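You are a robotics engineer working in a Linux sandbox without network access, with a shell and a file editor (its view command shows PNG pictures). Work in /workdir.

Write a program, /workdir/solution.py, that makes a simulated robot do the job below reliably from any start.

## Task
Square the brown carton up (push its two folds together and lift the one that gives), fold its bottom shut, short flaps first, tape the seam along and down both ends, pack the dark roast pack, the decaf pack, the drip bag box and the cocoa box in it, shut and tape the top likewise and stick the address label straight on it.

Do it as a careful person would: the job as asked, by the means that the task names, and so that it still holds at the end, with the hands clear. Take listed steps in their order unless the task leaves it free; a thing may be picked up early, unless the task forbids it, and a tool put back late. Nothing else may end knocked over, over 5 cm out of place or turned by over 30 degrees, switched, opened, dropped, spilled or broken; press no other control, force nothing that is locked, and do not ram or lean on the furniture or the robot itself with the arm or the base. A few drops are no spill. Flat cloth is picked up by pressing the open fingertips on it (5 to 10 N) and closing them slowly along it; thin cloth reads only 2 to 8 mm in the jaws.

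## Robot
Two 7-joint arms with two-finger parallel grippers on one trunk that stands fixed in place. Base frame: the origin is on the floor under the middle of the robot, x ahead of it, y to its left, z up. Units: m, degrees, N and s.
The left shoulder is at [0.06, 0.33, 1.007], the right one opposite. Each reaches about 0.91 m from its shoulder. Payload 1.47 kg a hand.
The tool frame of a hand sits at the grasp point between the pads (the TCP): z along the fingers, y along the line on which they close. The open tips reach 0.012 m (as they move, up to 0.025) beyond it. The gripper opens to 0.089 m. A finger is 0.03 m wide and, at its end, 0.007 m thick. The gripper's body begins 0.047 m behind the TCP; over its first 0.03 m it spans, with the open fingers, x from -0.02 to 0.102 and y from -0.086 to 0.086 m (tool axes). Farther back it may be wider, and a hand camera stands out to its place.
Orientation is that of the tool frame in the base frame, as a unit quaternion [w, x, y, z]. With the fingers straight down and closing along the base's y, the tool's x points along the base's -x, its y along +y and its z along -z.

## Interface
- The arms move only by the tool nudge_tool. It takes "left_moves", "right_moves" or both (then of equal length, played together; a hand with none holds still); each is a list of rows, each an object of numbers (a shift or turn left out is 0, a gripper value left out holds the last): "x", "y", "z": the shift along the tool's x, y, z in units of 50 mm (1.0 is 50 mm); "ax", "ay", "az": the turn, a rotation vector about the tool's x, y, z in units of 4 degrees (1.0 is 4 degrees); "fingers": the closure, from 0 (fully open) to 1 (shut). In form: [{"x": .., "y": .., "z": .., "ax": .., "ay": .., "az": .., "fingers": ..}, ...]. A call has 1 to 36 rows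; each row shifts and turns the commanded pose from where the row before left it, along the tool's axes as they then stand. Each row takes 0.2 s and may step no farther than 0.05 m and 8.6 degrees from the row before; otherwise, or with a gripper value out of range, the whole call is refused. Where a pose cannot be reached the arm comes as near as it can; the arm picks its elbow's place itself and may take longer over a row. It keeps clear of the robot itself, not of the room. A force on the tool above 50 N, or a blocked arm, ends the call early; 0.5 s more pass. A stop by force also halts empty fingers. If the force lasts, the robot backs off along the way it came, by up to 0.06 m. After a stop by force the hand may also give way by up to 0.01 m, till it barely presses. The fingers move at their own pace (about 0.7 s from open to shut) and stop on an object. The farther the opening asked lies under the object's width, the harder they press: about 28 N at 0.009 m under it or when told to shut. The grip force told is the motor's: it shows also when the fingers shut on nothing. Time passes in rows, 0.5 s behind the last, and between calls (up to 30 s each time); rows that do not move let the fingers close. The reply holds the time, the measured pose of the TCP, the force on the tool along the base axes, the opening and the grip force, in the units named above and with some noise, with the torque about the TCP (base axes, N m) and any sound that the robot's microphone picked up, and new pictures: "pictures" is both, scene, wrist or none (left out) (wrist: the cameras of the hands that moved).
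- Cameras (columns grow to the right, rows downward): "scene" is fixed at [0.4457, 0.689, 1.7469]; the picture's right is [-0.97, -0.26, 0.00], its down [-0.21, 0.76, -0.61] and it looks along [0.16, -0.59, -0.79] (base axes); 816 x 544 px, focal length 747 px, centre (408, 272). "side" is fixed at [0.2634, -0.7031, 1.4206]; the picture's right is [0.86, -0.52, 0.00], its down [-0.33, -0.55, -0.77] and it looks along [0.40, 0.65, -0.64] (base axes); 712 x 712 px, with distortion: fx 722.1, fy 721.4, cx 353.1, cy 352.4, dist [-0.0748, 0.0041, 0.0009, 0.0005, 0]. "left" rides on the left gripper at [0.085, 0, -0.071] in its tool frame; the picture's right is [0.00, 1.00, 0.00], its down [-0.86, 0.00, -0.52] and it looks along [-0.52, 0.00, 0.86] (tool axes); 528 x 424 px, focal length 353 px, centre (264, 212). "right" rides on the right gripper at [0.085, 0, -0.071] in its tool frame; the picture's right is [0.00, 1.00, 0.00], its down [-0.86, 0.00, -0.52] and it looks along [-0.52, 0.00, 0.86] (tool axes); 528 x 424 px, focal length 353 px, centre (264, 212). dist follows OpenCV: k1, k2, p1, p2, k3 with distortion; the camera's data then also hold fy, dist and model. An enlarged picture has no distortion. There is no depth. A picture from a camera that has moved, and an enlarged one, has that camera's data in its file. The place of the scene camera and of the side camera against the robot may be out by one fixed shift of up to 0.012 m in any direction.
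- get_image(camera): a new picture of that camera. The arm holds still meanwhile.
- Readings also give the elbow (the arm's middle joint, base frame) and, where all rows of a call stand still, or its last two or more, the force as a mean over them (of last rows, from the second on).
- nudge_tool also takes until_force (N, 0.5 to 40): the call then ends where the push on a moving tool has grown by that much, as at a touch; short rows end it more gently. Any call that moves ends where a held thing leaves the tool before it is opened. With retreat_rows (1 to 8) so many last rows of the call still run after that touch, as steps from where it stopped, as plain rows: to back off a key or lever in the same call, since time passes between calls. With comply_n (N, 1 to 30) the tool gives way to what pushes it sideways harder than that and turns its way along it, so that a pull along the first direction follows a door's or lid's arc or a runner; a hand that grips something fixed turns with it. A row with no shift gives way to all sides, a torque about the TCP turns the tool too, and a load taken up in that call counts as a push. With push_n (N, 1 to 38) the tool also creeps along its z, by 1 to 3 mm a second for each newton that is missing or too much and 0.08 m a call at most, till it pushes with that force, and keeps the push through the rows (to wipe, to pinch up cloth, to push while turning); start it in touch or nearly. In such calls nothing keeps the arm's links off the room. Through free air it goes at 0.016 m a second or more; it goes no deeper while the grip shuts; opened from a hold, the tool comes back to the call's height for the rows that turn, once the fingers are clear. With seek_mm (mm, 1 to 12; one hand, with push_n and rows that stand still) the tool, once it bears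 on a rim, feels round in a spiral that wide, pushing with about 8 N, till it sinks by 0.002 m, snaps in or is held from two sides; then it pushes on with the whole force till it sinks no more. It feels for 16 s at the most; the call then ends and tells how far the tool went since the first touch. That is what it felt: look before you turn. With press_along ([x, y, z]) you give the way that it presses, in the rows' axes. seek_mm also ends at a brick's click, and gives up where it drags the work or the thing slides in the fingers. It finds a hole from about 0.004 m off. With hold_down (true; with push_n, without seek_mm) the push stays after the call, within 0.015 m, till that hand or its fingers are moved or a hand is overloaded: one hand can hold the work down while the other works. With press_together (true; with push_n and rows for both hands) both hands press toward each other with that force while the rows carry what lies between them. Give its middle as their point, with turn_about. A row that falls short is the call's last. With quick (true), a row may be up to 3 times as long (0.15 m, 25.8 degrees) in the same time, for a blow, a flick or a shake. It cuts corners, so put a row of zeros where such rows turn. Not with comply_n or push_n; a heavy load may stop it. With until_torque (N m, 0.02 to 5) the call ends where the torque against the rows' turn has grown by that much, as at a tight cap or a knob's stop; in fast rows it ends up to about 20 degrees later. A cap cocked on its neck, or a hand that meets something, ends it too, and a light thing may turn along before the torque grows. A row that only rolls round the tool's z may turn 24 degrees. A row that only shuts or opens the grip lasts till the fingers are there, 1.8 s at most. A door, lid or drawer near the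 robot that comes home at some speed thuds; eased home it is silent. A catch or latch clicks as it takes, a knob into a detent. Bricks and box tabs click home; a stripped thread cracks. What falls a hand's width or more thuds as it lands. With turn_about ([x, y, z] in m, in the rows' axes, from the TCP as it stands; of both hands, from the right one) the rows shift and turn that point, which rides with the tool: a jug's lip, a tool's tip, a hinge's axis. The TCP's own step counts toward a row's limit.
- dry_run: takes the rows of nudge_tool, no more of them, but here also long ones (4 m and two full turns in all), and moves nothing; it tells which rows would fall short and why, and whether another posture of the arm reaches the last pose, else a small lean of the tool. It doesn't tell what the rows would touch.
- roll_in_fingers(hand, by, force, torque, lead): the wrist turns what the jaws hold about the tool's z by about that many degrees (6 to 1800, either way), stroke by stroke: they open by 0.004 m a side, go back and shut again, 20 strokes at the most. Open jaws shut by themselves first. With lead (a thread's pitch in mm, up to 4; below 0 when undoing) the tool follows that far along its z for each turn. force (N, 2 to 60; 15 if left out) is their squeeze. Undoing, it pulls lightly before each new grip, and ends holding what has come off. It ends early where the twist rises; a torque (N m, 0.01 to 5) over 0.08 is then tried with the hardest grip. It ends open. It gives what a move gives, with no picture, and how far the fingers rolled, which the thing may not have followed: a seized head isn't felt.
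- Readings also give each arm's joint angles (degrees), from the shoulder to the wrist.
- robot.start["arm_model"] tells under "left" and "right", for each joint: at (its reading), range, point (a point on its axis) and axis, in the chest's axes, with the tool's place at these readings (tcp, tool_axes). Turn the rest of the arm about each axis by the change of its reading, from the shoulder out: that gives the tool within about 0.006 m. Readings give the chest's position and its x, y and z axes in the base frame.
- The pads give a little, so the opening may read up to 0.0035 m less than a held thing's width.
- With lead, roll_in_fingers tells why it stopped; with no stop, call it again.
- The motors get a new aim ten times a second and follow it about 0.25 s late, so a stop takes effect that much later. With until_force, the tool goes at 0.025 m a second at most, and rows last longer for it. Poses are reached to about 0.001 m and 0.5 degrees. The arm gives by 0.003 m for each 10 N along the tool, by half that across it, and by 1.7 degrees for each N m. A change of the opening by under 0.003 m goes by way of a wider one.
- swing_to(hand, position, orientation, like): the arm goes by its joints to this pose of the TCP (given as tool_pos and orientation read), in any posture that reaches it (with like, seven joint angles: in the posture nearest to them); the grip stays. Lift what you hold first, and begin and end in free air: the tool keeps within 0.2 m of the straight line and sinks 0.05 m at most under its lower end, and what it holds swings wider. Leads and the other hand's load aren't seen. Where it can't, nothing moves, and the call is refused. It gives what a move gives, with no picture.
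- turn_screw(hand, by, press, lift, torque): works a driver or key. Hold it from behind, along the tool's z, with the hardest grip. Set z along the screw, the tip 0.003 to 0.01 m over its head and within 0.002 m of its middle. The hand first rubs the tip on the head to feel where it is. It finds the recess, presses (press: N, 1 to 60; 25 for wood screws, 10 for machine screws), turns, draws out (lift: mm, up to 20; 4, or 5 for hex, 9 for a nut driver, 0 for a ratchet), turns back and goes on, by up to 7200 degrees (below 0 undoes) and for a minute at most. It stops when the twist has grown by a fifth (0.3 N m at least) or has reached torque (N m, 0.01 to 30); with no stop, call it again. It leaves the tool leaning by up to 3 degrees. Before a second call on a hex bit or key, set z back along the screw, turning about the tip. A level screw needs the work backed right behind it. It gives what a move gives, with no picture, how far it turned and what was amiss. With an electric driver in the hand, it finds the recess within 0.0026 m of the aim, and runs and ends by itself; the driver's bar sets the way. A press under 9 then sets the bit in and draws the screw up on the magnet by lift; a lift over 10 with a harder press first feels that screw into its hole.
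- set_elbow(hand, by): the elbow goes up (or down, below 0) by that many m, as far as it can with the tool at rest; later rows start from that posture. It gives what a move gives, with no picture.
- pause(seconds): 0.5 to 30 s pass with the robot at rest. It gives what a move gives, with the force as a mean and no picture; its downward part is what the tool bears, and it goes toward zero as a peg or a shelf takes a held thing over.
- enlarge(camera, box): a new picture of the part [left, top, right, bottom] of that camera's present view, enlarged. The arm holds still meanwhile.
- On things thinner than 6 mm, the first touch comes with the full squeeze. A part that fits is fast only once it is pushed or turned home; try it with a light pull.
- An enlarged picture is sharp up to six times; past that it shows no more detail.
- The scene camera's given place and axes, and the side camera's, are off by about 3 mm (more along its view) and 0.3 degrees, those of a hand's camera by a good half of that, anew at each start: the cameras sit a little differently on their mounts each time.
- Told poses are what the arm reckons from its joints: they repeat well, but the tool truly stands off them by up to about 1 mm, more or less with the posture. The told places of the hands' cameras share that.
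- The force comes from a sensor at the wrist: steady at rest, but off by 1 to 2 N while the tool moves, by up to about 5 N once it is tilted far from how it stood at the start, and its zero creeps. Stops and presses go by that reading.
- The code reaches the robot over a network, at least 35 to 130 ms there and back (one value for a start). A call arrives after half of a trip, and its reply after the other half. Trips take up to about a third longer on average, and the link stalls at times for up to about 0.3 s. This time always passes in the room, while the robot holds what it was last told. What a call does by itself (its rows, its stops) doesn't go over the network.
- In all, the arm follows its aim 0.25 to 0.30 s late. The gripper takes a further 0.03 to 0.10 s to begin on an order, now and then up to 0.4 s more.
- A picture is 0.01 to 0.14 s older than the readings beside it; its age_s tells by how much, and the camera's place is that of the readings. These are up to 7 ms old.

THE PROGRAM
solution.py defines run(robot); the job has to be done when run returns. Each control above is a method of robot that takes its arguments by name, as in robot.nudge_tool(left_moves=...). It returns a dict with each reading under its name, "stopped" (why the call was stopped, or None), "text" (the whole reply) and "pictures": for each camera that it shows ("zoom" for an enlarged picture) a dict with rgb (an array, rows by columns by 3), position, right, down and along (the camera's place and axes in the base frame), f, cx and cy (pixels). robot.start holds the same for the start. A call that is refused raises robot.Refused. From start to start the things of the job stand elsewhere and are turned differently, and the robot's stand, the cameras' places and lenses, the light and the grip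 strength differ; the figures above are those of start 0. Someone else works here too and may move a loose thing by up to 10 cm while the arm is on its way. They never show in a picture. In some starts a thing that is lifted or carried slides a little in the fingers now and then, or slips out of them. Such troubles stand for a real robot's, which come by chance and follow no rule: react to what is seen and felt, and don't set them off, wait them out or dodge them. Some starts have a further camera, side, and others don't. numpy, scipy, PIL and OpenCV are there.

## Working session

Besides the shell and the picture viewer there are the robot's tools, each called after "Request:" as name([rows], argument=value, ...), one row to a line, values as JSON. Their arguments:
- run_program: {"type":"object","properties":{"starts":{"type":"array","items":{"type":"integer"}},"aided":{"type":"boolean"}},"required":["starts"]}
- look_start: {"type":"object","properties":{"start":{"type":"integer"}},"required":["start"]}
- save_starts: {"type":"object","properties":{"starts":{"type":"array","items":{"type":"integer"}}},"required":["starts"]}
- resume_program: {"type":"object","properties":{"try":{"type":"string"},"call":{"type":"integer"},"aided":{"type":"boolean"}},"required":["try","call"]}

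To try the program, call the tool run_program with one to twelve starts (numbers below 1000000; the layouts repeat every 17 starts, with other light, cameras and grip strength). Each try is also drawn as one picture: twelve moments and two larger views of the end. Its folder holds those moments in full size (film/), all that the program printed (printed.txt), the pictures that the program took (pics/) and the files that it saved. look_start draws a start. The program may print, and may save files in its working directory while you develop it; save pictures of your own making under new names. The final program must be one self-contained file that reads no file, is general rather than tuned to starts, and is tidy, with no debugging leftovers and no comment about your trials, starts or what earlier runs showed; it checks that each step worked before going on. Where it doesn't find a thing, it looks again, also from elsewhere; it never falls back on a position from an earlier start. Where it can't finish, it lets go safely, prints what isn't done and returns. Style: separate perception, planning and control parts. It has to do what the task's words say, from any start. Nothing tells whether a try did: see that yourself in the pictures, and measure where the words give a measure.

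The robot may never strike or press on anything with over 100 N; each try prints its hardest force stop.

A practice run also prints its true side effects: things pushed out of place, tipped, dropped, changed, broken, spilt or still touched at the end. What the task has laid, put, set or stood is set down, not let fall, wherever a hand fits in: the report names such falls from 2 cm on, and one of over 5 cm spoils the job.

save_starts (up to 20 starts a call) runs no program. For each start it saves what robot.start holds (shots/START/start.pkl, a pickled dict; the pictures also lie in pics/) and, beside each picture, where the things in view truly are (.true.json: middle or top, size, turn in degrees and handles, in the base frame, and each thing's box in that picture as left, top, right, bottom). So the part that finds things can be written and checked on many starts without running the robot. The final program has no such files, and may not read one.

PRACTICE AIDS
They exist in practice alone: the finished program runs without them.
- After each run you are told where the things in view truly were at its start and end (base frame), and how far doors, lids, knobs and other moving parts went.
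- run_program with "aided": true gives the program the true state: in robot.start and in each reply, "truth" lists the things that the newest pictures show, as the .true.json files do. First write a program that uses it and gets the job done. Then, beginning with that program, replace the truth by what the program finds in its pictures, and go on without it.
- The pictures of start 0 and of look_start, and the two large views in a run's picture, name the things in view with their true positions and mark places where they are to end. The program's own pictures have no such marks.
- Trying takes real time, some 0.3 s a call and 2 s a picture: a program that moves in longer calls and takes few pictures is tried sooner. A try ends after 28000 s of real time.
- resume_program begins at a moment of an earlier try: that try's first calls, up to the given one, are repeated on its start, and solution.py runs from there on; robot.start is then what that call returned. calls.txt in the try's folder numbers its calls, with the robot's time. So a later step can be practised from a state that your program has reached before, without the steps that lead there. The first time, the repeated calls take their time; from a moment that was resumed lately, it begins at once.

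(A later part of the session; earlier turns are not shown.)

Request:
run_program(starts=[22,23,24,25,26,27,28,29,30,31,32,33], aided=true)

```text
start 22: the program ran to its end; ended at 34 s after 27 calls; force stops 0; side effects: none; picture: runs/060_start22/film.png
truly, at the start (base frame, m): brown carton middle [0.641, -0.076, 0.742], turned -97.0 degrees; dark roast pack middle [0.542, 0.22, 0.762], turned -98.0 degrees; brown carton inside top [0.592, -0.071, 0.838], turned -97.0 degrees; decaf pack middle [0.588, -0.423, 0.762], turned -7.0 degrees; drip bag box middle [0.798, 0.073, 0.76], turned 0.0 degrees; cocoa box middle [0.696, -0.443, 0.761], turned -1.0 degrees; address label middle [0.68, 0.266, 0.815], turned -86.0 degrees; brown carton back bottom flap middle [0.516, -0.253, 0.752], turned to 0.0 degrees (shut 90.0, open 0.0); brown carton right bottom flap middle [0.518, -0.269, 0.745], turned to -0.0 degrees (shut 90.0, open 0.0); brown carton front bottom flap middle [0.538, -0.065, 0.742], turned to 0.0 degrees (shut 90.0, open 0.0); brown carton left bottom flap middle [0.543, -0.05, 0.749], turned to 0.0 degrees (shut 90.0, open 0.0); brown carton back wall middle [0.619, -0.265, 0.752], turned to 178.0 degrees (shut 90.0, open 0.0); brown carton right wall middle [0.617, -0.28, 0.745], turned to 2.0 degrees (shut 90.0, open 0.0); brown carton left wall middle [0.643, -0.061, 0.749], turned to 2.0 degrees (shut 90.0, open 0.0); brown carton back top flap middle [0.722, -0.277, 0.752], turned to 0.0 degrees (shut 90.0, open 0.0); brown carton right top flap middle [0.717, -0.292, 0.745], turned to -0.0 degrees (shut 90.0, open 0.0)
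truly, at the end (base frame, m): brown carton middle [0.641, -0.076, 0.742], turned -97.0 degrees; dark roast pack middle [0.542, 0.22, 0.762], turned -98.0 degrees; brown carton inside top [0.592, -0.071, 0.838], turned -97.0 degrees; decaf pack middle [0.588, -0.423, 0.762], turned -7.0 degrees; drip bag box middle [0.798, 0.073, 0.76], turned 0.0 degrees; cocoa box middle [0.696, -0.443, 0.761], turned -1.0 degrees; address label middle [0.68, 0.266, 0.815], turned -86.0 degrees; red tape gun middle [0.758, -0.583, 0.769], turned -6.0 degrees; label feeder middle [0.708, 0.267, 0.777], turned -86.0 degrees; brown carton right top flap middle [0.717, -0.292, 0.745], turned to -0.0 degrees (shut 90.0, open 0.0); brown carton back top flap middle [0.722, -0.277, 0.752], turned to 0.0 degrees (shut 90.0, open 0.0); brown carton right wall middle [0.617, -0.28, 0.745], turned to 2.0 degrees (shut 90.0, open 0.0); brown carton back wall middle [0.619, -0.265, 0.752], turned to 178.0 degrees (shut 90.0, open 0.0); brown carton right bottom flap middle [0.518, -0.269, 0.745], turned to -0.0 degrees (shut 90.0, open 0.0); brown carton back bottom flap middle [0.516, -0.253, 0.752], turned to 0.0 degrees (shut 90.0, open 0.0)
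truly, parts that move: brown carton back bottom flap turns from 90 (shut) to 0 (open) degrees: 0 at the start, 0 to 0 on the way, 0 at the end; brown carton right bottom flap turns from 90 (shut) to 0 (open) degrees: -0 at the start, -0 to -0 on the way, -0 at the end; brown carton front bottom flap turns from 90 (shut) to 0 (open) degrees: 0 at the start, 0 to 0 on the way, 0 at the end; brown carton left bottom flap turns from 90 (shut) to 0 (open) degrees: 0 at the start, 0 to 0 on the way, 0 at the end; brown carton back wall turns from 90 (shut) to 0 (open) degrees: 178 at the start, 178 to 178 on the way, 178 at the end; brown carton right wall turns from 90 (shut) to 0 (open) degrees: 2 at the start, 2 to 2 on the way, 2 at the end; brown carton left wall turns from 90 (shut) to 0 (open) degrees: 2 at the start, 2 to 2 on the way, 2 at the end; brown carton back top flap turns from 90 (shut) to 0 (open) degrees: 0 at the start, 0 to 0 on the way, 0 at the end
wall 1798070877.7248747
missing ['red tape gun']
moved []
wall 1798070922.8707242

start 23: the program ran to its end; ended at 41 s after 30 calls; force stops 0; side effects: none; picture: runs/060_start23/film.png
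truly, at the start (base frame, m): brown carton middle [0.68, -0.065, 0.742], turned -90.0 degrees; dark roast pack middle [0.547, 0.092, 0.762], turned 17.0 degrees; brown carton inside top [0.63, -0.065, 0.838], turned -90.0 degrees; decaf pack middle [0.585, -0.432, 0.762], turned -2.0 degrees; drip bag box middle [0.715, 0.112, 0.76], turned -3.0 degrees; cocoa box middle [0.71, -0.432, 0.761], turned 2.0 degrees; address label middle [0.678, 0.235, 0.815], turned -90.0 degrees; brown carton back bottom flap middle [0.576, -0.255, 0.752], turned to 0.0 degrees (shut 90.0, open 0.0); brown carton right bottom flap middle [0.58, -0.27, 0.745], turned to -0.0 degrees (shut 90.0, open 0.0); brown carton back wall middle [0.68, -0.255, 0.752], turned to 178.0 degrees (shut 90.0, open 0.0); brown carton front bottom flap middle [0.576, -0.065, 0.742], turned to 0.0 degrees (shut 90.0, open 0.0); brown carton right wall middle [0.68, -0.27, 0.745], turned to 2.0 degrees (shut 90.0, open 0.0); brown carton left bottom flap middle [0.58, -0.05, 0.749], turned to 0.0 degrees (shut 90.0, open 0.0); brown carton left wall middle [0.68, -0.05, 0.749], turned to 2.0 degrees (shut 90.0, open 0.0)
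truly, at the end (base frame, m): brown carton middle [0.68, -0.065, 0.742], turned -90.0 degrees; dark roast pack middle [0.547, 0.092, 0.762], turned 17.0 degrees; brown carton inside top [0.63, -0.065, 0.838], turned -90.0 degrees; decaf pack middle [0.585, -0.432, 0.762], turned -2.0 degrees; drip bag box middle [0.715, 0.112, 0.76], turned -3.0 degrees; cocoa box middle [0.71, -0.432, 0.761], turned 2.0 degrees; address label middle [0.678, 0.235, 0.815], turned -90.0 degrees; red tape gun middle [0.689, -0.561, 0.769], turned 10.0 degrees; label feeder middle [0.706, 0.235, 0.777], turned -90.0 degrees; brown carton right wall middle [0.68, -0.27, 0.745], turned to 2.0 degrees (shut 90.0, open 0.0); brown carton right bottom flap middle [0.58, -0.27, 0.745], turned to -0.0 degrees (shut 90.0, open 0.0); brown carton back wall middle [0.68, -0.255, 0.752], turned to 178.0 degrees (shut 90.0, open 0.0); brown carton back bottom flap middle [0.576, -0.255, 0.752], turned to 0.0 degrees (shut 90.0, open 0.0); brown carton right top flap middle [0.78, -0.27, 0.745], turned to -0.0 degrees (shut 90.0, open 0.0); brown carton back top flap middle [0.784, -0.255, 0.752], turned to 0.0 degrees (shut 90.0, open 0.0); brown carton left bottom flap middle [0.58, -0.05, 0.749], turned to 0.0 degrees (shut 90.0, open 0.0)
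truly, parts that move: brown carton back bottom flap turns from 90 (shut) to 0 (open) degrees: 0 at the start, 0 to 0 on the way, 0 at the end; brown carton right bottom flap turns from 90 (shut) to 0 (open) degrees: -0 at the start, -0 to -0 on the way, -0 at the end; brown carton back wall turns from 90 (shut) to 0 (open) degrees: 178 at the start, 178 to 178 on the way, 178 at the end; brown carton front bottom flap turns from 90 (shut) to 0 (open) degrees: 0 at the start, 0 to 0 on the way, 0 at the end; brown carton right wall turns from 90 (shut) to 0 (open) degrees: 2 at the start, 2 to 2 on the way, 2 at the end; brown carton left bottom flap turns from 90 (shut) to 0 (open) degrees: 0 at the start, 0 to 0 on the way, 0 at the end; brown carton left wall turns from 90 (shut) to 0 (open) degrees: 2 at the start, 2 to 2 on the way, 2 at the end; brown carton left top flap turns from 90 (shut) to 0 (open) degrees: 0 at the start, 0 to 0 on the way, 0 at the end
wall 1798070841.7975173
missing ['red tape gun']
moved []
wall 1798070890.0849705

start 24: the program ran to its end; ended at 33 s after 27 calls; force stops 0; side effects: none; picture: runs/060_start24/film.png
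truly, at the start (base frame, m): brown carton middle [0.655, 0.1, 0.742], turned -90.0 degrees; dark roast pack middle [0.588, 0.28, 0.762], turned -95.0 degrees; brown carton inside top [0.605, 0.099, 0.838], turned -90.0 degrees; decaf pack middle [0.587, -0.27, 0.762], turned -26.0 degrees; drip bag box middle [0.876, 0.254, 0.76], turned -134.0 degrees; cocoa box middle [0.754, -0.317, 0.761], turned -1.0 degrees; address label middle [0.636, 0.43, 0.815], turned -94.0 degrees; label feeder middle [0.664, 0.429, 0.777], turned -94.0 degrees; brown carton left bottom flap middle [0.555, 0.114, 0.749], turned to 0.0 degrees (shut 90.0, open 0.0); brown carton left wall middle [0.654, 0.115, 0.749], turned to 2.0 degrees (shut 90.0, open 0.0); brown carton front bottom flap middle [0.551, 0.099, 0.742], turned to 0.0 degrees (shut 90.0, open 0.0); brown carton left top flap middle [0.754, 0.115, 0.749], turned to 0.0 degrees (shut 90.0, open 0.0); red tape gun middle [0.679, -0.435, 0.769], turned -2.0 degrees; brown carton front top flap middle [0.758, 0.1, 0.742], turned to 0.0 degrees (shut 90.0, open 0.0)
truly, at the end (base frame, m): brown carton middle [0.655, 0.1, 0.742], turned -90.0 degrees; dark roast pack middle [0.588, 0.28, 0.762], turned -95.0 degrees; brown carton inside top [0.605, 0.099, 0.838], turned -90.0 degrees; decaf pack middle [0.587, -0.27, 0.762], turned -26.0 degrees; drip bag box middle [0.876, 0.254, 0.76], turned -134.0 degrees; cocoa box middle [0.754, -0.317, 0.761], turned -1.0 degrees; address label middle [0.636, 0.43, 0.815], turned -94.0 degrees; red tape gun middle [0.679, -0.435, 0.769], turned -2.0 degrees; label feeder middle [0.664, 0.429, 0.777], turned -94.0 degrees; brown carton back wall middle [0.655, -0.09, 0.752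], turned to 178.0 degrees (shut 90.0, open 0.0); brown carton back bottom flap middle [0.551, -0.091, 0.752], turned to 0.0 degrees (shut 90.0, open 0.0); brown carton back top flap middle [0.759, -0.09, 0.752], turned to 0.0 degrees (shut 90.0, open 0.0); brown carton left bottom flap middle [0.555, 0.114, 0.749], turned to 0.0 degrees (shut 90.0, open 0.0)
truly, parts that move: brown carton left bottom flap turns from 90 (shut) to 0 (open) degrees: 0 at the start, 0 to 0 on the way, 0 at the end; brown carton left wall turns from 90 (shut) to 0 (open) degrees: 2 at the start, 2 to 2 on the way, 2 at the end; brown carton front bottom flap turns from 90 (shut) to 0 (open) degrees: 0 at the start, 0 to 0 on the way, 0 at the end; brown carton left top flap turns from 90 (shut) to 0 (open) degrees: 0 at the start, 0 to 0 on the way, 0 at the end; brown carton front top flap turns from 90 (shut) to 0 (open) degrees: 0 at the start, 0 to 0 on the way, 0 at the end; brown carton back bottom flap turns from 90 (shut) to 0 (open) degrees: 0 at the start, 0 to 0 on the way, 0 at the end; brown carton back wall turns from 90 (shut) to 0 (open) degrees: 178 at the start, 178 to 178 on the way, 178 at the end; brown carton back top flap turns from 90 (shut) to 0 (open) degrees: 0 at the start, 0 to 0 on the way, 0 at the end
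wall 1798070874.0554667
missing []
moved []
wall 1798070917.4272156

start 25: the program ran to its end; ended at 39 s after 30 calls; force stops 0; side effects: none; picture: runs/060_start25/film.png
truly, at the start (base frame, m): brown carton middle [0.658, 0.144, 0.742], turned -84.0 degrees; dark roast pack middle [0.593, 0.354, 0.762], turned -29.0 degrees; brown carton inside top [0.609, 0.139, 0.838], turned -84.0 degrees; decaf pack middle [0.58, -0.205, 0.762], turned 21.0 degrees; drip bag box middle [0.71, 0.32, 0.76], turned 3.0 degrees; cocoa box middle [0.715, -0.256, 0.761], turned 83.0 degrees; address label middle [0.728, 0.471, 0.815], turned -120.0 degrees; brown carton back bottom flap middle [0.575, -0.055, 0.752], turned to 0.0 degrees (shut 90.0, open 0.0); brown carton back wall middle [0.678, -0.045, 0.752], turned to 178.0 degrees (shut 90.0, open 0.0); brown carton front bottom flap middle [0.555, 0.133, 0.742], turned to 0.0 degrees (shut 90.0, open 0.0); brown carton left bottom flap middle [0.557, 0.149, 0.749], turned to 0.0 degrees (shut 90.0, open 0.0); brown carton back top flap middle [0.781, -0.034, 0.752], turned to 0.0 degrees (shut 90.0, open 0.0); brown carton left wall middle [0.657, 0.159, 0.749], turned to 2.0 degrees (shut 90.0, open 0.0)
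truly, at the end (base frame, m): brown carton middle [0.658, 0.144, 0.742], turned -84.0 degrees; dark roast pack middle [0.593, 0.354, 0.762], turned -29.0 degrees; brown carton inside top [0.609, 0.139, 0.838], turned -84.0 degrees; decaf pack middle [0.58, -0.205, 0.762], turned 21.0 degrees; drip bag box middle [0.71, 0.32, 0.76], turned 3.0 degrees; cocoa box middle [0.715, -0.256, 0.761], turned 83.0 degrees; address label middle [0.728, 0.471, 0.815], turned -120.0 degrees; red tape gun middle [0.743, -0.385, 0.769], turned -1.0 degrees; label feeder middle [0.752, 0.456, 0.777], turned -120.0 degrees; brown carton back wall middle [0.678, -0.045, 0.752], turned to 178.0 degrees (shut 90.0, open 0.0); brown carton back bottom flap middle [0.575, -0.055, 0.752], turned to 0.0 degrees (shut 90.0, open 0.0); brown carton back top flap middle [0.781, -0.034, 0.752], turned to 0.0 degrees (shut 90.0, open 0.0); leaflet middle [0.97, -0.066, 0.873], turned -111.0 degrees; brown carton left wall middle [0.657, 0.159, 0.749], turned to 2.0 degrees (shut 90.0, open 0.0); brown carton left top flap middle [0.756, 0.17, 0.749], turned to 0.0 degrees (shut 90.0, open 0.0)
truly, parts that move: brown carton back bottom flap turns from 90 (shut) to 0 (open) degrees: 0 at the start, 0 to 0 on the way, 0 at the end; brown carton back wall turns from 90 (shut) to 0 (open) degrees: 178 at the start, 178 to 178 on the way, 178 at the end; brown carton front bottom flap turns from 90 (shut) to 0 (open) degrees: 0 at the start, 0 to 0 on the way, 0 at the end; brown carton left bottom flap turns from 90 (shut) to 0 (open) degrees: 0 at the start, 0 to 0 on the way, 0 at the end; brown carton back top flap turns from 90 (shut) to 0 (open) degrees: 0 at the start, 0 to 0 on the way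, 0 at the end; brown carton left wall turns from 90 (shut) to 0 (open) degrees: 2 at the start, 2 to 2 on the way, 2 at the end; brown carton left top flap turns from 90 (shut) to 0 (open) degrees: 0 at the start, 0 to 0 on the way, 0 at the end; brown carton front top flap turns from 90 (shut) to 0 (open) degrees: 0 at the start, 0 to 0 on the way, 0 at the end
wall 1798070814.2240324
missing ['red tape gun']
moved []
wall 1798070865.5095375

start 26: the program ran to its end; ended at 39 s after 30 calls; force stops 0; side effects: none; picture: runs/060_start26/film.png
truly, at the start (base frame, m): brown carton middle [0.68, 0.035, 0.742], turned -90.0 degrees; dark roast pack middle [0.563, 0.354, 0.762], turned 164.0 degrees; brown carton inside top [0.63, 0.035, 0.838], turned -90.0 degrees; decaf pack middle [0.585, -0.332, 0.762], turned -2.0 degrees; drip bag box middle [0.644, 0.202, 0.76], turned -113.0 degrees; cocoa box middle [0.727, -0.314, 0.761], turned -87.0 degrees; address label middle [0.678, 0.335, 0.815], turned -90.0 degrees; brown carton left bottom flap middle [0.58, 0.05, 0.749], turned to 0.0 degrees (shut 90.0, open 0.0); label feeder middle [0.706, 0.335, 0.777], turned -90.0 degrees; brown carton front bottom flap middle [0.576, 0.035, 0.742], turned to 0.0 degrees (shut 90.0, open 0.0); brown carton left wall middle [0.68, 0.05, 0.749], turned to 2.0 degrees (shut 90.0, open 0.0); brown carton back bottom flap middle [0.576, -0.155, 0.752], turned to 0.0 degrees (shut 90.0, open 0.0); brown carton right bottom flap middle [0.58, -0.17, 0.745], turned to -0.0 degrees (shut 90.0, open 0.0)
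truly, at the end (base frame, m): brown carton middle [0.68, 0.035, 0.742], turned -90.0 degrees; dark roast pack middle [0.563, 0.354, 0.762], turned 164.0 degrees; brown carton inside top [0.63, 0.035, 0.838], turned -90.0 degrees; decaf pack middle [0.585, -0.332, 0.762], turned -2.0 degrees; drip bag box middle [0.644, 0.202, 0.76], turned -113.0 degrees; cocoa box middle [0.727, -0.314, 0.761], turned -87.0 degrees; address label middle [0.678, 0.335, 0.815], turned -90.0 degrees; red tape gun middle [0.689, -0.461, 0.769], turned 10.0 degrees; label feeder middle [0.706, 0.335, 0.777], turned -90.0 degrees; brown carton right wall middle [0.68, -0.17, 0.745], turned to 2.0 degrees (shut 90.0, open 0.0); brown carton right bottom flap middle [0.58, -0.17, 0.745], turned to -0.0 degrees (shut 90.0, open 0.0); brown carton back wall middle [0.68, -0.155, 0.752], turned to 178.0 degrees (shut 90.0, open 0.0); brown carton back bottom flap middle [0.576, -0.155, 0.752], turned to 0.0 degrees (shut 90.0, open 0.0); brown carton right top flap middle [0.78, -0.17, 0.745], turned to -0.0 degrees (shut 90.0, open 0.0); brown carton back top flap middle [0.784, -0.155, 0.752], turned to 0.0 degrees (shut 90.0, open 0.0); brown carton left bottom flap middle [0.58, 0.05, 0.749], turned to 0.0 degrees (shut 90.0, open 0.0)
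truly, parts that move: brown carton left bottom flap turns from 90 (shut) to 0 (open) degrees: 0 at the start, 0 to 0 on the way, 0 at the end; brown carton front bottom flap turns from 90 (shut) to 0 (open) degrees: 0 at the start, 0 to 0 on the way, 0 at the end; brown carton left wall turns from 90 (shut) to 0 (open) degrees: 2 at the start, 2 to 2 on the way, 2 at the end; brown carton back bottom flap turns from 90 (shut) to 0 (open) degrees: 0 at the start, 0 to 0 on the way, 0 at the end; brown carton right bottom flap turns from 90 (shut) to 0 (open) degrees: -0 at the start, -0 to -0 on the way, -0 at the end; brown carton right wall turns from 90 (shut) to 0 (open) degrees: 2 at the start, 2 to 2 on the way, 2 at the end; brown carton back wall turns from 90 (shut) to 0 (open) degrees: 178 at the start, 178 to 178 on the way, 178 at the end; brown carton right top flap turns from 90 (shut) to 0 (open) degrees: -0 at the start, -0 to -0 on the way, -0 at the end
wall 1798070840.8949966
missing ['red tape gun']
moved []
wall 1798070892.8859982

start 27: the program ran to its end; ended at 35 s after 30 calls; force stops 0; side effects: none; picture: runs/060_start27/film.png
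truly, at the start (base frame, m): brown carton middle [0.669, 0.026, 0.742], turned -88.0 degrees; dark roast pack middle [0.588, 0.24, 0.762], turned 145.0 degrees; brown carton inside top [0.619, 0.023, 0.838], turned -88.0 degrees; decaf pack middle [0.592, -0.315, 0.762], turned -1.0 degrees; drip bag box middle [0.713, 0.191, 0.76], turned -174.0 degrees; cocoa box middle [0.711, -0.32, 0.761], turned -16.0 degrees; address label middle [0.804, 0.328, 0.815], turned -75.0 degrees; brown carton back bottom flap middle [0.573, -0.169, 0.752], turned to 0.0 degrees (shut 90.0, open 0.0); brown carton right bottom flap middle [0.578, -0.184, 0.745], turned to -0.0 degrees (shut 90.0, open 0.0); brown carton back wall middle [0.677, -0.164, 0.752], turned to 178.0 degrees (shut 90.0, open 0.0); brown carton right wall middle [0.678, -0.179, 0.745], turned to 2.0 degrees (shut 90.0, open 0.0); brown carton front bottom flap middle [0.565, 0.021, 0.742], turned to 0.0 degrees (shut 90.0, open 0.0); brown carton left bottom flap middle [0.568, 0.036, 0.749], turned to 0.0 degrees (shut 90.0, open 0.0); brown carton right top flap middle [0.778, -0.175, 0.745], turned to -0.0 degrees (shut 90.0, open 0.0); brown carton back top flap middle [0.781, -0.16, 0.752], turned to 0.0 degrees (shut 90.0, open 0.0); brown carton left wall middle [0.668, 0.041, 0.749], turned to 2.0 degrees (shut 90.0, open 0.0)
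truly, at the end (base frame, m): brown carton middle [0.669, 0.026, 0.742], turned -88.0 degrees; dark roast pack middle [0.588, 0.24, 0.762], turned 145.0 degrees; brown carton inside top [0.619, 0.023, 0.838], turned -88.0 degrees; decaf pack middle [0.592, -0.315, 0.762], turned -1.0 degrees; drip bag box middle [0.713, 0.191, 0.76], turned -174.0 degrees; cocoa box middle [0.711, -0.32, 0.761], turned -16.0 degrees; address label middle [0.804, 0.328, 0.815], turned -75.0 degrees; red tape gun middle [0.71, -0.495, 0.769], turned 6.0 degrees; label feeder middle [0.831, 0.335, 0.777], turned -75.0 degrees; brown carton right wall middle [0.678, -0.179, 0.745], turned to 2.0 degrees (shut 90.0, open 0.0); brown carton right bottom flap middle [0.578, -0.184, 0.745], turned to -0.0 degrees (shut 90.0, open 0.0); brown carton back wall middle [0.677, -0.164, 0.752], turned to 178.0 degrees (shut 90.0, open 0.0); brown carton back bottom flap middle [0.573, -0.169, 0.752], turned to 0.0 degrees (shut 90.0, open 0.0); brown carton right top flap middle [0.778, -0.175, 0.745], turned to -0.0 degrees (shut 90.0, open 0.0); brown carton back top flap middle [0.781, -0.16, 0.752], turned to 0.0 degrees (shut 90.0, open 0.0); brown carton left wall middle [0.668, 0.041, 0.749], turned to 2.0 degrees (shut 90.0, open 0.0)
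truly, parts that move: brown carton back bottom flap turns from 90 (shut) to 0 (open) degrees: 0 at the start, 0 to 0 on the way, 0 at the end; brown carton right bottom flap turns from 90 (shut) to 0 (open) degrees: -0 at the start, -0 to -0 on the way, -0 at the end; brown carton back wall turns from 90 (shut) to 0 (open) degrees: 178 at the start, 178 to 178 on the way, 178 at the end; brown carton right wall turns from 90 (shut) to 0 (open) degrees: 2 at the start, 2 to 2 on the way, 2 at the end; brown carton front bottom flap turns from 90 (shut) to 0 (open) degrees: 0 at the start, 0 to 0 on the way, 0 at the end; brown carton left bottom flap turns from 90 (shut) to 0 (open) degrees: 0 at the start, 0 to 0 on the way, 0 at the end; brown carton right top flap turns from 90 (shut) to 0 (open) degrees: -0 at the start, -0 to -0 on the way, -0 at the end; brown carton back top flap turns from 90 (shut) to 0 (open) degrees: 0 at the start, 0 to 0 on the way, 0 at the end
wall 1798070813.8604403
missing ['red tape gun']
moved []
wall 1798070860.2379386

start 28: the program ran to its end; ended at 38 s after 30 calls; force stops 0; side effects: none; picture: runs/060_start28/film.png
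truly, at the start (base frame, m): brown carton middle [0.669, -0.001, 0.742], turned -90.0 degrees; dark roast pack middle [0.701, 0.166, 0.762], turned -173.0 degrees; brown carton inside top [0.619, -0.002, 0.838], turned -90.0 degrees; decaf pack middle [0.595, -0.346, 0.762], turned 3.0 degrees; drip bag box middle [0.559, 0.186, 0.76], turned 24.0 degrees; cocoa box middle [0.75, -0.384, 0.761], turned 13.0 degrees; address label middle [0.685, 0.292, 0.815], turned -70.0 degrees; brown carton back bottom flap middle [0.566, -0.192, 0.752], turned to 0.0 degrees (shut 90.0, open 0.0); brown carton right bottom flap middle [0.57, -0.207, 0.745], turned to -0.0 degrees (shut 90.0, open 0.0); brown carton front bottom flap middle [0.565, -0.002, 0.742], turned to 0.0 degrees (shut 90.0, open 0.0); brown carton left bottom flap middle [0.569, 0.013, 0.749], turned to 0.0 degrees (shut 90.0, open 0.0); brown carton back wall middle [0.67, -0.191, 0.752], turned to 178.0 degrees (shut 90.0, open 0.0); brown carton right wall middle [0.67, -0.207, 0.745], turned to 2.0 degrees (shut 90.0, open 0.0); brown carton left wall middle [0.669, 0.014, 0.749], turned to 2.0 degrees (shut 90.0, open 0.0); brown carton back top flap middle [0.774, -0.19, 0.752], turned to 0.0 degrees (shut 90.0, open 0.0); brown carton right top flap middle [0.77, -0.206, 0.745], turned to -0.0 degrees (shut 90.0, open 0.0)
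truly, at the end (base frame, m): brown carton middle [0.669, -0.001, 0.742], turned -90.0 degrees; dark roast pack middle [0.701, 0.166, 0.762], turned -173.0 degrees; brown carton inside top [0.619, -0.002, 0.838], turned -90.0 degrees; decaf pack middle [0.595, -0.346, 0.762], turned 3.0 degrees; drip bag box middle [0.559, 0.186, 0.76], turned 24.0 degrees; cocoa box middle [0.75, -0.384, 0.761], turned 13.0 degrees; address label middle [0.685, 0.292, 0.815], turned -70.0 degrees; red tape gun middle [0.702, -0.51, 0.769], turned -1.0 degrees; label feeder middle [0.711, 0.301, 0.777], turned -70.0 degrees; brown carton right wall middle [0.67, -0.207, 0.745], turned to 2.0 degrees (shut 90.0, open 0.0); brown carton right bottom flap middle [0.57, -0.207, 0.745], turned to -0.0 degrees (shut 90.0, open 0.0); brown carton back wall middle [0.67, -0.191, 0.752], turned to 178.0 degrees (shut 90.0, open 0.0); brown carton right top flap middle [0.77, -0.206, 0.745], turned to -0.0 degrees (shut 90.0, open 0.0); brown carton back bottom flap middle [0.566, -0.192, 0.752], turned to 0.0 degrees (shut 90.0, open 0.0); brown carton back top flap middle [0.774, -0.19, 0.752], turned to 0.0 degrees (shut 90.0, open 0.0); brown carton left wall middle [0.669, 0.014, 0.749], turned to 2.0 degrees (shut 90.0, open 0.0)
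truly, parts that move: brown carton back bottom flap turns from 90 (shut) to 0 (open) degrees: 0 at the start, 0 to 0 on the way, 0 at the end; brown carton right bottom flap turns from 90 (shut) to 0 (open) degrees: -0 at the start, -0 to -0 on the way, -0 at the end; brown carton front bottom flap turns from 90 (shut) to 0 (open) degrees: 0 at the start, 0 to 0 on the way, 0 at the end; brown carton left bottom flap turns from 90 (shut) to 0 (open) degrees: 0 at the start, 0 to 0 on the way, 0 at the end; brown carton back wall turns from 90 (shut) to 0 (open) degrees: 178 at the start, 178 to 178 on the way, 178 at the end; brown carton right wall turns from 90 (shut) to 0 (open) degrees: 2 at the start, 2 to 2 on the way, 2 at the end; brown carton left wall turns from 90 (shut) to 0 (open) degrees: 2 at the start, 2 to 2 on the way, 2 at the end; brown carton back top flap turns from 90 (shut) to 0 (open) degrees: 0 at the start, 0 to 0 on the way, 0 at the end
wall 1798070844.4955833
missing ['red tape gun']
moved []
wall 1798070893.6935534

start 29: the program ran to its end; ended at 35 s after 27 calls; force stops 0; side effects: none; picture: runs/060_start29/film.png
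truly, at the start (base frame, m): brown carton middle [0.64, -0.013, 0.742], turned -83.0 degrees; dark roast pack middle [0.645, 0.269, 0.762], turned -136.0 degrees; brown carton inside top [0.591, -0.019, 0.838], turned -83.0 degrees; decaf pack middle [0.637, -0.363, 0.762], turned 1.0 degrees; drip bag box middle [0.891, 0.17, 0.76], turned 95.0 degrees; cocoa box middle [0.747, -0.352, 0.761], turned 110.0 degrees; address label middle [0.772, 0.304, 0.815], turned -86.0 degrees
truly, at the end (base frame, m): brown carton middle [0.64, -0.013, 0.742], turned -83.0 degrees; dark roast pack middle [0.645, 0.269, 0.762], turned -136.0 degrees; brown carton inside top [0.591, -0.019, 0.838], turned -83.0 degrees; decaf pack middle [0.637, -0.363, 0.762], turned 1.0 degrees; drip bag box middle [0.891, 0.17, 0.76], turned 95.0 degrees; cocoa box middle [0.747, -0.352, 0.761], turned 110.0 degrees; address label middle [0.772, 0.304, 0.815], turned -86.0 degrees; red tape gun middle [0.751, -0.523, 0.769], turned -13.0 degrees; label feeder middle [0.8, 0.306, 0.777], turned -86.0 degrees; brown carton back wall middle [0.663, -0.202, 0.752], turned to 178.0 degrees (shut 90.0, open 0.0); brown carton back top flap middle [0.766, -0.19, 0.752], turned to 0.0 degrees (shut 90.0, open 0.0); brown carton back bottom flap middle [0.56, -0.214, 0.752], turned to 0.0 degrees (shut 90.0, open 0.0); brown carton left top flap middle [0.738, 0.013, 0.749], turned to 0.0 degrees (shut 90.0, open 0.0); brown carton left wall middle [0.638, 0.002, 0.749], turned to 2.0 degrees (shut 90.0, open 0.0)
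truly, parts that move: brown carton back bottom flap turns from 90 (shut) to 0 (open) degrees: 0 at the start, 0 to 0 on the way, 0 at the end; brown carton back wall turns from 90 (shut) to 0 (open) degrees: 178 at the start, 178 to 178 on the way, 178 at the end; brown carton back top flap turns from 90 (shut) to 0 (open) degrees: 0 at the start, 0 to 0 on the way, 0 at the end; brown carton left wall turns from 90 (shut) to 0 (open) degrees: 2 at the start, 2 to 2 on the way, 2 at the end; brown carton left bottom flap turns from 90 (shut) to 0 (open) degrees: 0 at the start, 0 to 0 on the way, 0 at the end; brown carton left top flap turns from 90 (shut) to 0 (open) degrees: 0 at the start, 0 to 0 on the way, 0 at the end; brown carton front bottom flap turns from 90 (shut) to 0 (open) degrees: 0 at the start, 0 to 0 on the way, 0 at the end; brown carton right bottom flap turns from 90 (shut) to 0 (open) degrees: -0 at the start, -0 to -0 on the way, -0 at the end
wall 1798070812.5734632
missing ['red tape gun']
moved []
wall 1798070855.2099323

start 30: the program ran to its end; ended at 39 s after 30 calls; force stops 0; side effects: none; picture: runs/060_start30/film.png
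truly, at the start (base frame, m): brown carton middle [0.68, 0.035, 0.742], turned -90.0 degrees; dark roast pack middle [0.539, 0.235, 0.762], turned 117.0 degrees; brown carton inside top [0.63, 0.035, 0.838], turned -90.0 degrees; decaf pack middle [0.585, -0.332, 0.762], turned -2.0 degrees; drip bag box middle [0.591, 0.359, 0.76], turned -90.0 degrees; cocoa box middle [0.71, -0.332, 0.761], turned 2.0 degrees; address label middle [0.678, 0.335, 0.815], turned -90.0 degrees; brown carton back bottom flap middle [0.576, -0.155, 0.752], turned to 0.0 degrees (shut 90.0, open 0.0); brown carton right bottom flap middle [0.58, -0.17, 0.745], turned to -0.0 degrees (shut 90.0, open 0.0); brown carton left bottom flap middle [0.58, 0.05, 0.749], turned to 0.0 degrees (shut 90.0, open 0.0); brown carton front bottom flap middle [0.576, 0.035, 0.742], turned to 0.0 degrees (shut 90.0, open 0.0); brown carton back wall middle [0.68, -0.155, 0.752], turned to 178.0 degrees (shut 90.0, open 0.0); brown carton right wall middle [0.68, -0.17, 0.745], turned to 2.0 degrees (shut 90.0, open 0.0); brown carton left wall middle [0.68, 0.05, 0.749], turned to 2.0 degrees (shut 90.0, open 0.0); label feeder middle [0.706, 0.335, 0.777], turned -90.0 degrees; brown carton back top flap middle [0.784, -0.155, 0.752], turned to 0.0 degrees (shut 90.0, open 0.0)
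truly, at the end (base frame, m): brown carton middle [0.68, 0.035, 0.742], turned -90.0 degrees; dark roast pack middle [0.539, 0.235, 0.762], turned 117.0 degrees; brown carton inside top [0.63, 0.035, 0.838], turned -90.0 degrees; decaf pack middle [0.585, -0.332, 0.762], turned -2.0 degrees; drip bag box middle [0.591, 0.359, 0.76], turned -90.0 degrees; cocoa box middle [0.71, -0.332, 0.761], turned 2.0 degrees; address label middle [0.678, 0.335, 0.815], turned -90.0 degrees; red tape gun middle [0.689, -0.461, 0.769], turned 10.0 degrees; label feeder middle [0.706, 0.335, 0.777], turned -90.0 degrees; brown carton right wall middle [0.68, -0.17, 0.745], turned to 2.0 degrees (shut 90.0, open 0.0); brown carton right bottom flap middle [0.58, -0.17, 0.745], turned to -0.0 degrees (shut 90.0, open 0.0); brown carton back wall middle [0.68, -0.155, 0.752], turned to 178.0 degrees (shut 90.0, open 0.0); brown carton back bottom flap middle [0.576, -0.155, 0.752], turned to 0.0 degrees (shut 90.0, open 0.0); brown carton right top flap middle [0.78, -0.17, 0.745], turned to -0.0 degrees (shut 90.0, open 0.0); brown carton back top flap middle [0.784, -0.155, 0.752], turned to 0.0 degrees (shut 90.0, open 0.0); brown carton left bottom flap middle [0.58, 0.05, 0.749], turned to 0.0 degrees (shut 90.0, open 0.0)
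truly, parts that move: brown carton back bottom flap turns from 90 (shut) to 0 (open) degrees: 0 at the start, 0 to 0 on the way, 0 at the end; brown carton right bottom flap turns from 90 (shut) to 0 (open) degrees: -0 at the start, -0 to -0 on the way, -0 at the end; brown carton left bottom flap turns from 90 (shut) to 0 (open) degrees: 0 at the start, 0 to 0 on the way, 0 at the end; brown carton front bottom flap turns from 90 (shut) to 0 (open) degrees: 0 at the start, 0 to 0 on the way, 0 at the end; brown carton back wall turns from 90 (shut) to 0 (open) degrees: 178 at the start, 178 to 178 on the way, 178 at the end; brown carton right wall turns from 90 (shut) to 0 (open) degrees: 2 at the start, 2 to 2 on the way, 2 at the end; brown carton left wall turns from 90 (shut) to 0 (open) degrees: 2 at the start, 2 to 2 on the way, 2 at the end; brown carton back top flap turns from 90 (shut) to 0 (open) degrees: 0 at the start, 0 to 0 on the way, 0 at the end
wall 1798070844.0432692
missing ['red tape gun']
moved []
wall 1798070894.771063

start 31: the program ran to its end; ended at 40 s after 30 calls; force stops 0; side effects: none; picture: runs/060_start31/film.png
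truly, at the start (base frame, m): brown carton middle [0.683, -0.067, 0.742], turned -99.0 degrees; dark roast pack middle [0.584, 0.134, 0.762], turned -53.0 degrees; brown carton inside top [0.634, -0.06, 0.838], turned -99.0 degrees; decaf pack middle [0.597, -0.432, 0.762], turned 10.0 degrees; drip bag box middle [0.727, 0.116, 0.76], turned 1.0 degrees; cocoa box middle [0.752, -0.43, 0.761], turned 143.0 degrees; address label middle [0.736, 0.27, 0.815], turned -118.0 degrees; brown carton back bottom flap middle [0.55, -0.239, 0.752], turned to 0.0 degrees (shut 90.0, open 0.0); brown carton back wall middle [0.653, -0.255, 0.752], turned to 178.0 degrees (shut 90.0, open 0.0); brown carton front bottom flap middle [0.58, -0.051, 0.742], turned to 0.0 degrees (shut 90.0, open 0.0); brown carton left bottom flap middle [0.586, -0.037, 0.749], turned to 0.0 degrees (shut 90.0, open 0.0)
truly, at the end (base frame, m): brown carton middle [0.683, -0.067, 0.742], turned -99.0 degrees; dark roast pack middle [0.584, 0.134, 0.762], turned -53.0 degrees; brown carton inside top [0.634, -0.06, 0.838], turned -99.0 degrees; decaf pack middle [0.597, -0.432, 0.762], turned 10.0 degrees; drip bag box middle [0.727, 0.116, 0.76], turned 1.0 degrees; cocoa box middle [0.752, -0.43, 0.761], turned 143.0 degrees; address label middle [0.736, 0.27, 0.815], turned -118.0 degrees; red tape gun middle [0.686, -0.601, 0.769], turned 19.0 degrees; label feeder middle [0.761, 0.256, 0.777], turned -118.0 degrees; brown carton back top flap middle [0.755, -0.271, 0.752], turned to 0.0 degrees (shut 90.0, open 0.0); brown carton back wall middle [0.653, -0.255, 0.752], turned to 178.0 degrees (shut 90.0, open 0.0); brown carton back bottom flap middle [0.55, -0.239, 0.752], turned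 to 0.0 degrees (shut 90.0, open 0.0)
truly, parts that move: brown carton back bottom flap turns from 90 (shut) to 0 (open) degrees: 0 at the start, 0 to 0 on the way, 0 at the end; brown carton back wall turns from 90 (shut) to 0 (open) degrees: 178 at the start, 178 to 178 on the way, 178 at the end; brown carton front bottom flap turns from 90 (shut) to 0 (open) degrees: 0 at the start, 0 to 0 on the way, 0 at the end; brown carton left bottom flap turns from 90 (shut) to 0 (open) degrees: 0 at the start, 0 to 0 on the way, 0 at the end; brown carton left wall turns from 90 (shut) to 0 (open) degrees: 2 at the start, 2 to 2 on the way, 2 at the end; brown carton back top flap turns from 90 (shut) to 0 (open) degrees: 0 at the start, 0 to 0 on the way, 0 at the end; brown carton left top flap turns from 90 (shut) to 0 (open) degrees: 0 at the start, 0 to 0 on the way, 0 at the end; brown carton right bottom flap turns from 90 (shut) to 0 (open) degrees: -0 at the start, -0 to -0 on the way, -0 at the end
wall 1798070871.767637
missing ['red tape gun']
moved []
wall 1798070923.311199

start 32: the program ran to its end; ended at 34 s after 27 calls; force stops 0; side effects: none; picture: runs/060_start32/film.png
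truly, at the start (base frame, m): brown carton middle [0.647, 0.043, 0.742], turned -91.0 degrees; dark roast pack middle [0.567, 0.209, 0.762], turned -4.0 degrees; brown carton inside top [0.597, 0.043, 0.838], turned -91.0 degrees; decaf pack middle [0.584, -0.319, 0.762], turned 175.0 degrees; drip bag box middle [0.604, 0.36, 0.76], turned 147.0 degrees; cocoa box middle [0.762, -0.336, 0.761], turned -10.0 degrees; address label middle [0.786, 0.304, 0.815], turned -75.0 degrees; brown carton left bottom flap middle [0.547, 0.059, 0.749], turned to 0.0 degrees (shut 90.0, open 0.0); brown carton front bottom flap middle [0.543, 0.044, 0.742], turned to 0.0 degrees (shut 90.0, open 0.0); brown carton left wall middle [0.647, 0.058, 0.749], turned to 2.0 degrees (shut 90.0, open 0.0); brown carton back bottom flap middle [0.541, -0.146, 0.752], turned to 0.0 degrees (shut 90.0, open 0.0); brown carton right bottom flap middle [0.545, -0.161, 0.745], turned to -0.0 degrees (shut 90.0, open 0.0); brown carton back wall middle [0.645, -0.147, 0.752], turned to 178.0 degrees (shut 90.0, open 0.0); brown carton left top flap middle [0.747, 0.057, 0.749], turned to 0.0 degrees (shut 90.0, open 0.0); brown carton right wall middle [0.645, -0.162, 0.745], turned to 2.0 degrees (shut 90.0, open 0.0); label feeder middle [0.813, 0.311, 0.777], turned -75.0 degrees
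truly, at the end (base frame, m): brown carton middle [0.647, 0.043, 0.742], turned -91.0 degrees; dark roast pack middle [0.567, 0.209, 0.762], turned -4.0 degrees; brown carton inside top [0.597, 0.043, 0.838], turned -91.0 degrees; decaf pack middle [0.584, -0.319, 0.762], turned 175.0 degrees; drip bag box middle [0.604, 0.36, 0.76], turned 147.0 degrees; cocoa box middle [0.762, -0.336, 0.761], turned -10.0 degrees; address label middle [0.786, 0.304, 0.815], turned -75.0 degrees; red tape gun middle [0.751, -0.489, 0.769], turned 15.0 degrees; label feeder middle [0.813, 0.311, 0.777], turned -75.0 degrees; brown carton back top flap middle [0.749, -0.148, 0.752], turned to 0.0 degrees (shut 90.0, open 0.0); brown carton back wall middle [0.645, -0.147, 0.752], turned to 178.0 degrees (shut 90.0, open 0.0); brown carton left wall middle [0.647, 0.058, 0.749], turned to 2.0 degrees (shut 90.0, open 0.0); brown carton left top flap middle [0.747, 0.057, 0.749], turned to 0.0 degrees (shut 90.0, open 0.0); brown carton left bottom flap middle [0.547, 0.059, 0.749], turned to 0.0 degrees (shut 90.0, open 0.0); brown carton back bottom flap middle [0.541, -0.146, 0.752], turned to 0.0 degrees (shut 90.0, open 0.0); brown carton front top flap middle [0.751, 0.042, 0.742], turned to 0.0 degrees (shut 90.0, open 0.0)
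truly, parts that move: brown carton left bottom flap turns from 90 (shut) to 0 (open) degrees: 0 at the start, 0 to 0 on the way, 0 at the end; brown carton front bottom flap turns from 90 (shut) to 0 (open) degrees: 0 at the start, 0 to 0 on the way, 0 at the end; brown carton left wall turns from 90 (shut) to 0 (open) degrees: 2 at the start, 2 to 2 on the way, 2 at the end; brown carton back bottom flap turns from 90 (shut) to 0 (open) degrees: 0 at the start, 0 to 0 on the way, 0 at the end; brown carton right bottom flap turns from 90 (shut) to 0 (open) degrees: -0 at the start, -0 to -0 on the way, -0 at the end; brown carton back wall turns from 90 (shut) to 0 (open) degrees: 178 at the start, 178 to 178 on the way, 178 at the end; brown carton left top flap turns from 90 (shut) to 0 (open) degrees: 0 at the start, 0 to 0 on the way, 0 at the end; brown carton right wall turns from 90 (shut) to 0 (open) degrees: 2 at the start, 2 to 2 on the way, 2 at the end
wall 1798070812.7761388
missing ['red tape gun']
moved []
wall 1798070856.9953713

start 33: the program crashed; ended at 36 s after 26 calls; force stops 0; side effects: none; picture: runs/060_start33/film.png
truly, at the start (base frame, m): brown carton middle [0.678, -0.035, 0.742], turned -94.0 degrees; dark roast pack middle [0.615, 0.31, 0.762], turned -143.0 degrees; brown carton inside top [0.629, -0.032, 0.838], turned -94.0 degrees; decaf pack middle [0.641, -0.402, 0.762], turned -14.0 degrees; drip bag box middle [0.726, 0.149, 0.76], turned 110.0 degrees; cocoa box middle [0.858, -0.315, 0.761], turned -26.0 degrees; address label middle [0.729, 0.314, 0.815], turned -97.0 degrees; brown carton back bottom flap middle [0.562, -0.217, 0.752], turned to 0.0 degrees (shut 90.0, open 0.0); brown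 carton back wall middle [0.665, -0.224, 0.752], turned to 178.0 degrees (shut 90.0, open 0.0); brown carton back top flap middle [0.769, -0.232, 0.752], turned to 0.0 degrees (shut 90.0, open 0.0); brown carton front bottom flap middle [0.575, -0.028, 0.742], turned to 0.0 degrees (shut 90.0, open 0.0); brown carton left bottom flap middle [0.58, -0.013, 0.749], turned to 0.0 degrees (shut 90.0, open 0.0); red tape gun middle [0.828, -0.527, 0.769], turned 1.0 degrees; brown carton left wall middle [0.679, -0.02, 0.749], turned to 2.0 degrees (shut 90.0, open 0.0); brown carton front top flap middle [0.782, -0.042, 0.742], turned to 0.0 degrees (shut 90.0, open 0.0); brown carton left top flap middle [0.779, -0.027, 0.749], turned to 0.0 degrees (shut 90.0, open 0.0)
truly, at the end (base frame, m): brown carton middle [0.678, -0.035, 0.742], turned -94.0 degrees; dark roast pack middle [0.615, 0.31, 0.762], turned -143.0 degrees; brown carton inside top [0.629, -0.032, 0.838], turned -94.0 degrees; decaf pack middle [0.641, -0.402, 0.762], turned -14.0 degrees; drip bag box middle [0.726, 0.149, 0.76], turned 110.0 degrees; cocoa box middle [0.858, -0.315, 0.761], turned -26.0 degrees; address label middle [0.729, 0.314, 0.815], turned -97.0 degrees; red tape gun middle [0.828, -0.527, 0.769], turned 1.0 degrees; label feeder middle [0.756, 0.311, 0.777], turned -97.0 degrees; brown carton back top flap middle [0.769, -0.232, 0.752], turned to 0.0 degrees (shut 90.0, open 0.0); brown carton right wall middle [0.664, -0.24, 0.745], turned to 2.0 degrees (shut 90.0, open 0.0); brown carton back wall middle [0.665, -0.224, 0.752], turned to 178.0 degrees (shut 90.0, open 0.0); brown carton right bottom flap middle [0.564, -0.233, 0.745], turned to -0.0 degrees (shut 90.0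, open 0.0); brown carton back bottom flap middle [0.562, -0.217, 0.752], turned to 0.0 degrees (shut 90.0, open 0.0)
truly, parts that move: brown carton back bottom flap turns from 90 (shut) to 0 (open) degrees: 0 at the start, 0 to 0 on the way, 0 at the end; brown carton back wall turns from 90 (shut) to 0 (open) degrees: 178 at the start, 178 to 178 on the way, 178 at the end; brown carton back top flap turns from 90 (shut) to 0 (open) degrees: 0 at the start, 0 to 0 on the way, 0 at the end; brown carton front bottom flap turns from 90 (shut) to 0 (open) degrees: 0 at the start, 0 to 0 on the way, 0 at the end; brown carton left bottom flap turns from 90 (shut) to 0 (open) degrees: 0 at the start, 0 to 0 on the way, 0 at the end; brown carton left wall turns from 90 (shut) to 0 (open) degrees: 2 at the start, 2 to 2 on the way, 2 at the end; brown carton front top flap turns from 90 (shut) to 0 (open) degrees: 0 at the start, 0 to 0 on the way, 0 at the end; brown carton left top flap turns from 90 (shut) to 0 (open) degrees: 0 at the start, 0 to 0 on the way, 0 at the end
wall 1798070877.621303
missing []
Traceback (most recent call last):
  File "solution.py", line 964, in run
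    a.go('right',gun_grasp(gun,0.08),width=0.055); LOG['tag']='gunhover'; a.picture('right')
    ~~~~^^^^^^^^^^^^^^^^^^^^^^^^^^^^^^^^^^^^^^^^^
  File "solution.py", line 611, in go
    return self.move({hand: path}, widths=None if width is None else {hand: width}, **options)
           ~~~~~~~~~^^^^^^^^^^^^^^^^^^^^^^^^^^^^^^^^^^^^^^^^^^^^^^^^^^^^^^^^^^^^^^^^^^^^^^^^^^
  File "solution.py", line 592, in move
    raise Trouble('a pose is out of reach')
<run_path>.Trouble: a pose is out of reach
```

```bash
cd /workdir; ls runs/060_start22 | tr '\n' ' '
```

```text
calls.txt d_003_left.pkl d_004_right.pkl d_006_left.pkl d_007_right.pkl d_009_left.pkl d_012_right.pkl d_015_left.pkl d_016_right.pkl d_018_right.pkl d_021_left.pkl d_022_right.pkl d_024_left.pkl d_025_right.pkl d_027_right.pkl film film.png log.txt pics printed.txt solution.py 
```

```bash
cd /workdir; cat > dev/ds.py <<'EOF'
import pickle,glob,cv2,numpy as np
from PIL import Image,ImageDraw
def load(f):
    d=pickle.load(open(f,'rb')); d['rgb']=cv2.imdecode(d['rgb'],1); d['file']=f; return d
def shots(pat,tag=None):
    for f in sorted(glob.glob('/workdir/runs/%s/d_*.pkl'%pat)):
        d=pickle.load(open(f,'rb'))
        if tag is None or (d['tag'] or '').startswith(tag):
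            d['rgb']=cv2.imdecode(d['rgb'],1); d['file']=f; d['name']=f.split('/')[-2]+'/'+f.split('/')[-1][2:-4]; yield d
def sheet(ims,cols,w,names=None,out='/tmp/a.png'):
    ims=[Image.fromarray(i) for i in ims]; ims=[i.resize((w,int(i.height*w/i.width)),Image.LANCZOS) for i in ims]
    h=max(i.height for i in ims); W=Image.new('RGB',(w*cols,h*((len(ims)+cols-1)//cols)))
    for k,i in enumerate(ims):
        if names: ImageDraw.Draw(i).text((3,3),names[k],fill=(255,255,0))
        W.paste(i,((k%cols)*w,(k//cols)*h))
    W.save(out)
EOF
cd dev; python3 -c "
from ds import *
D=[d for d in shots('060_*','table') if d['tag']=='table'][:12]
sheet([d['rgb'] for d in D],4,380,[d['name'] for d in D])
D=[d for d in shots('060_start2[58]') if not d['tag'].startswith('table')][:20]
sheet([d['rgb'] for d in D],5,300,[d['tag'] for d in D],'/tmp/b.png')"
```

```text
(no output)
```

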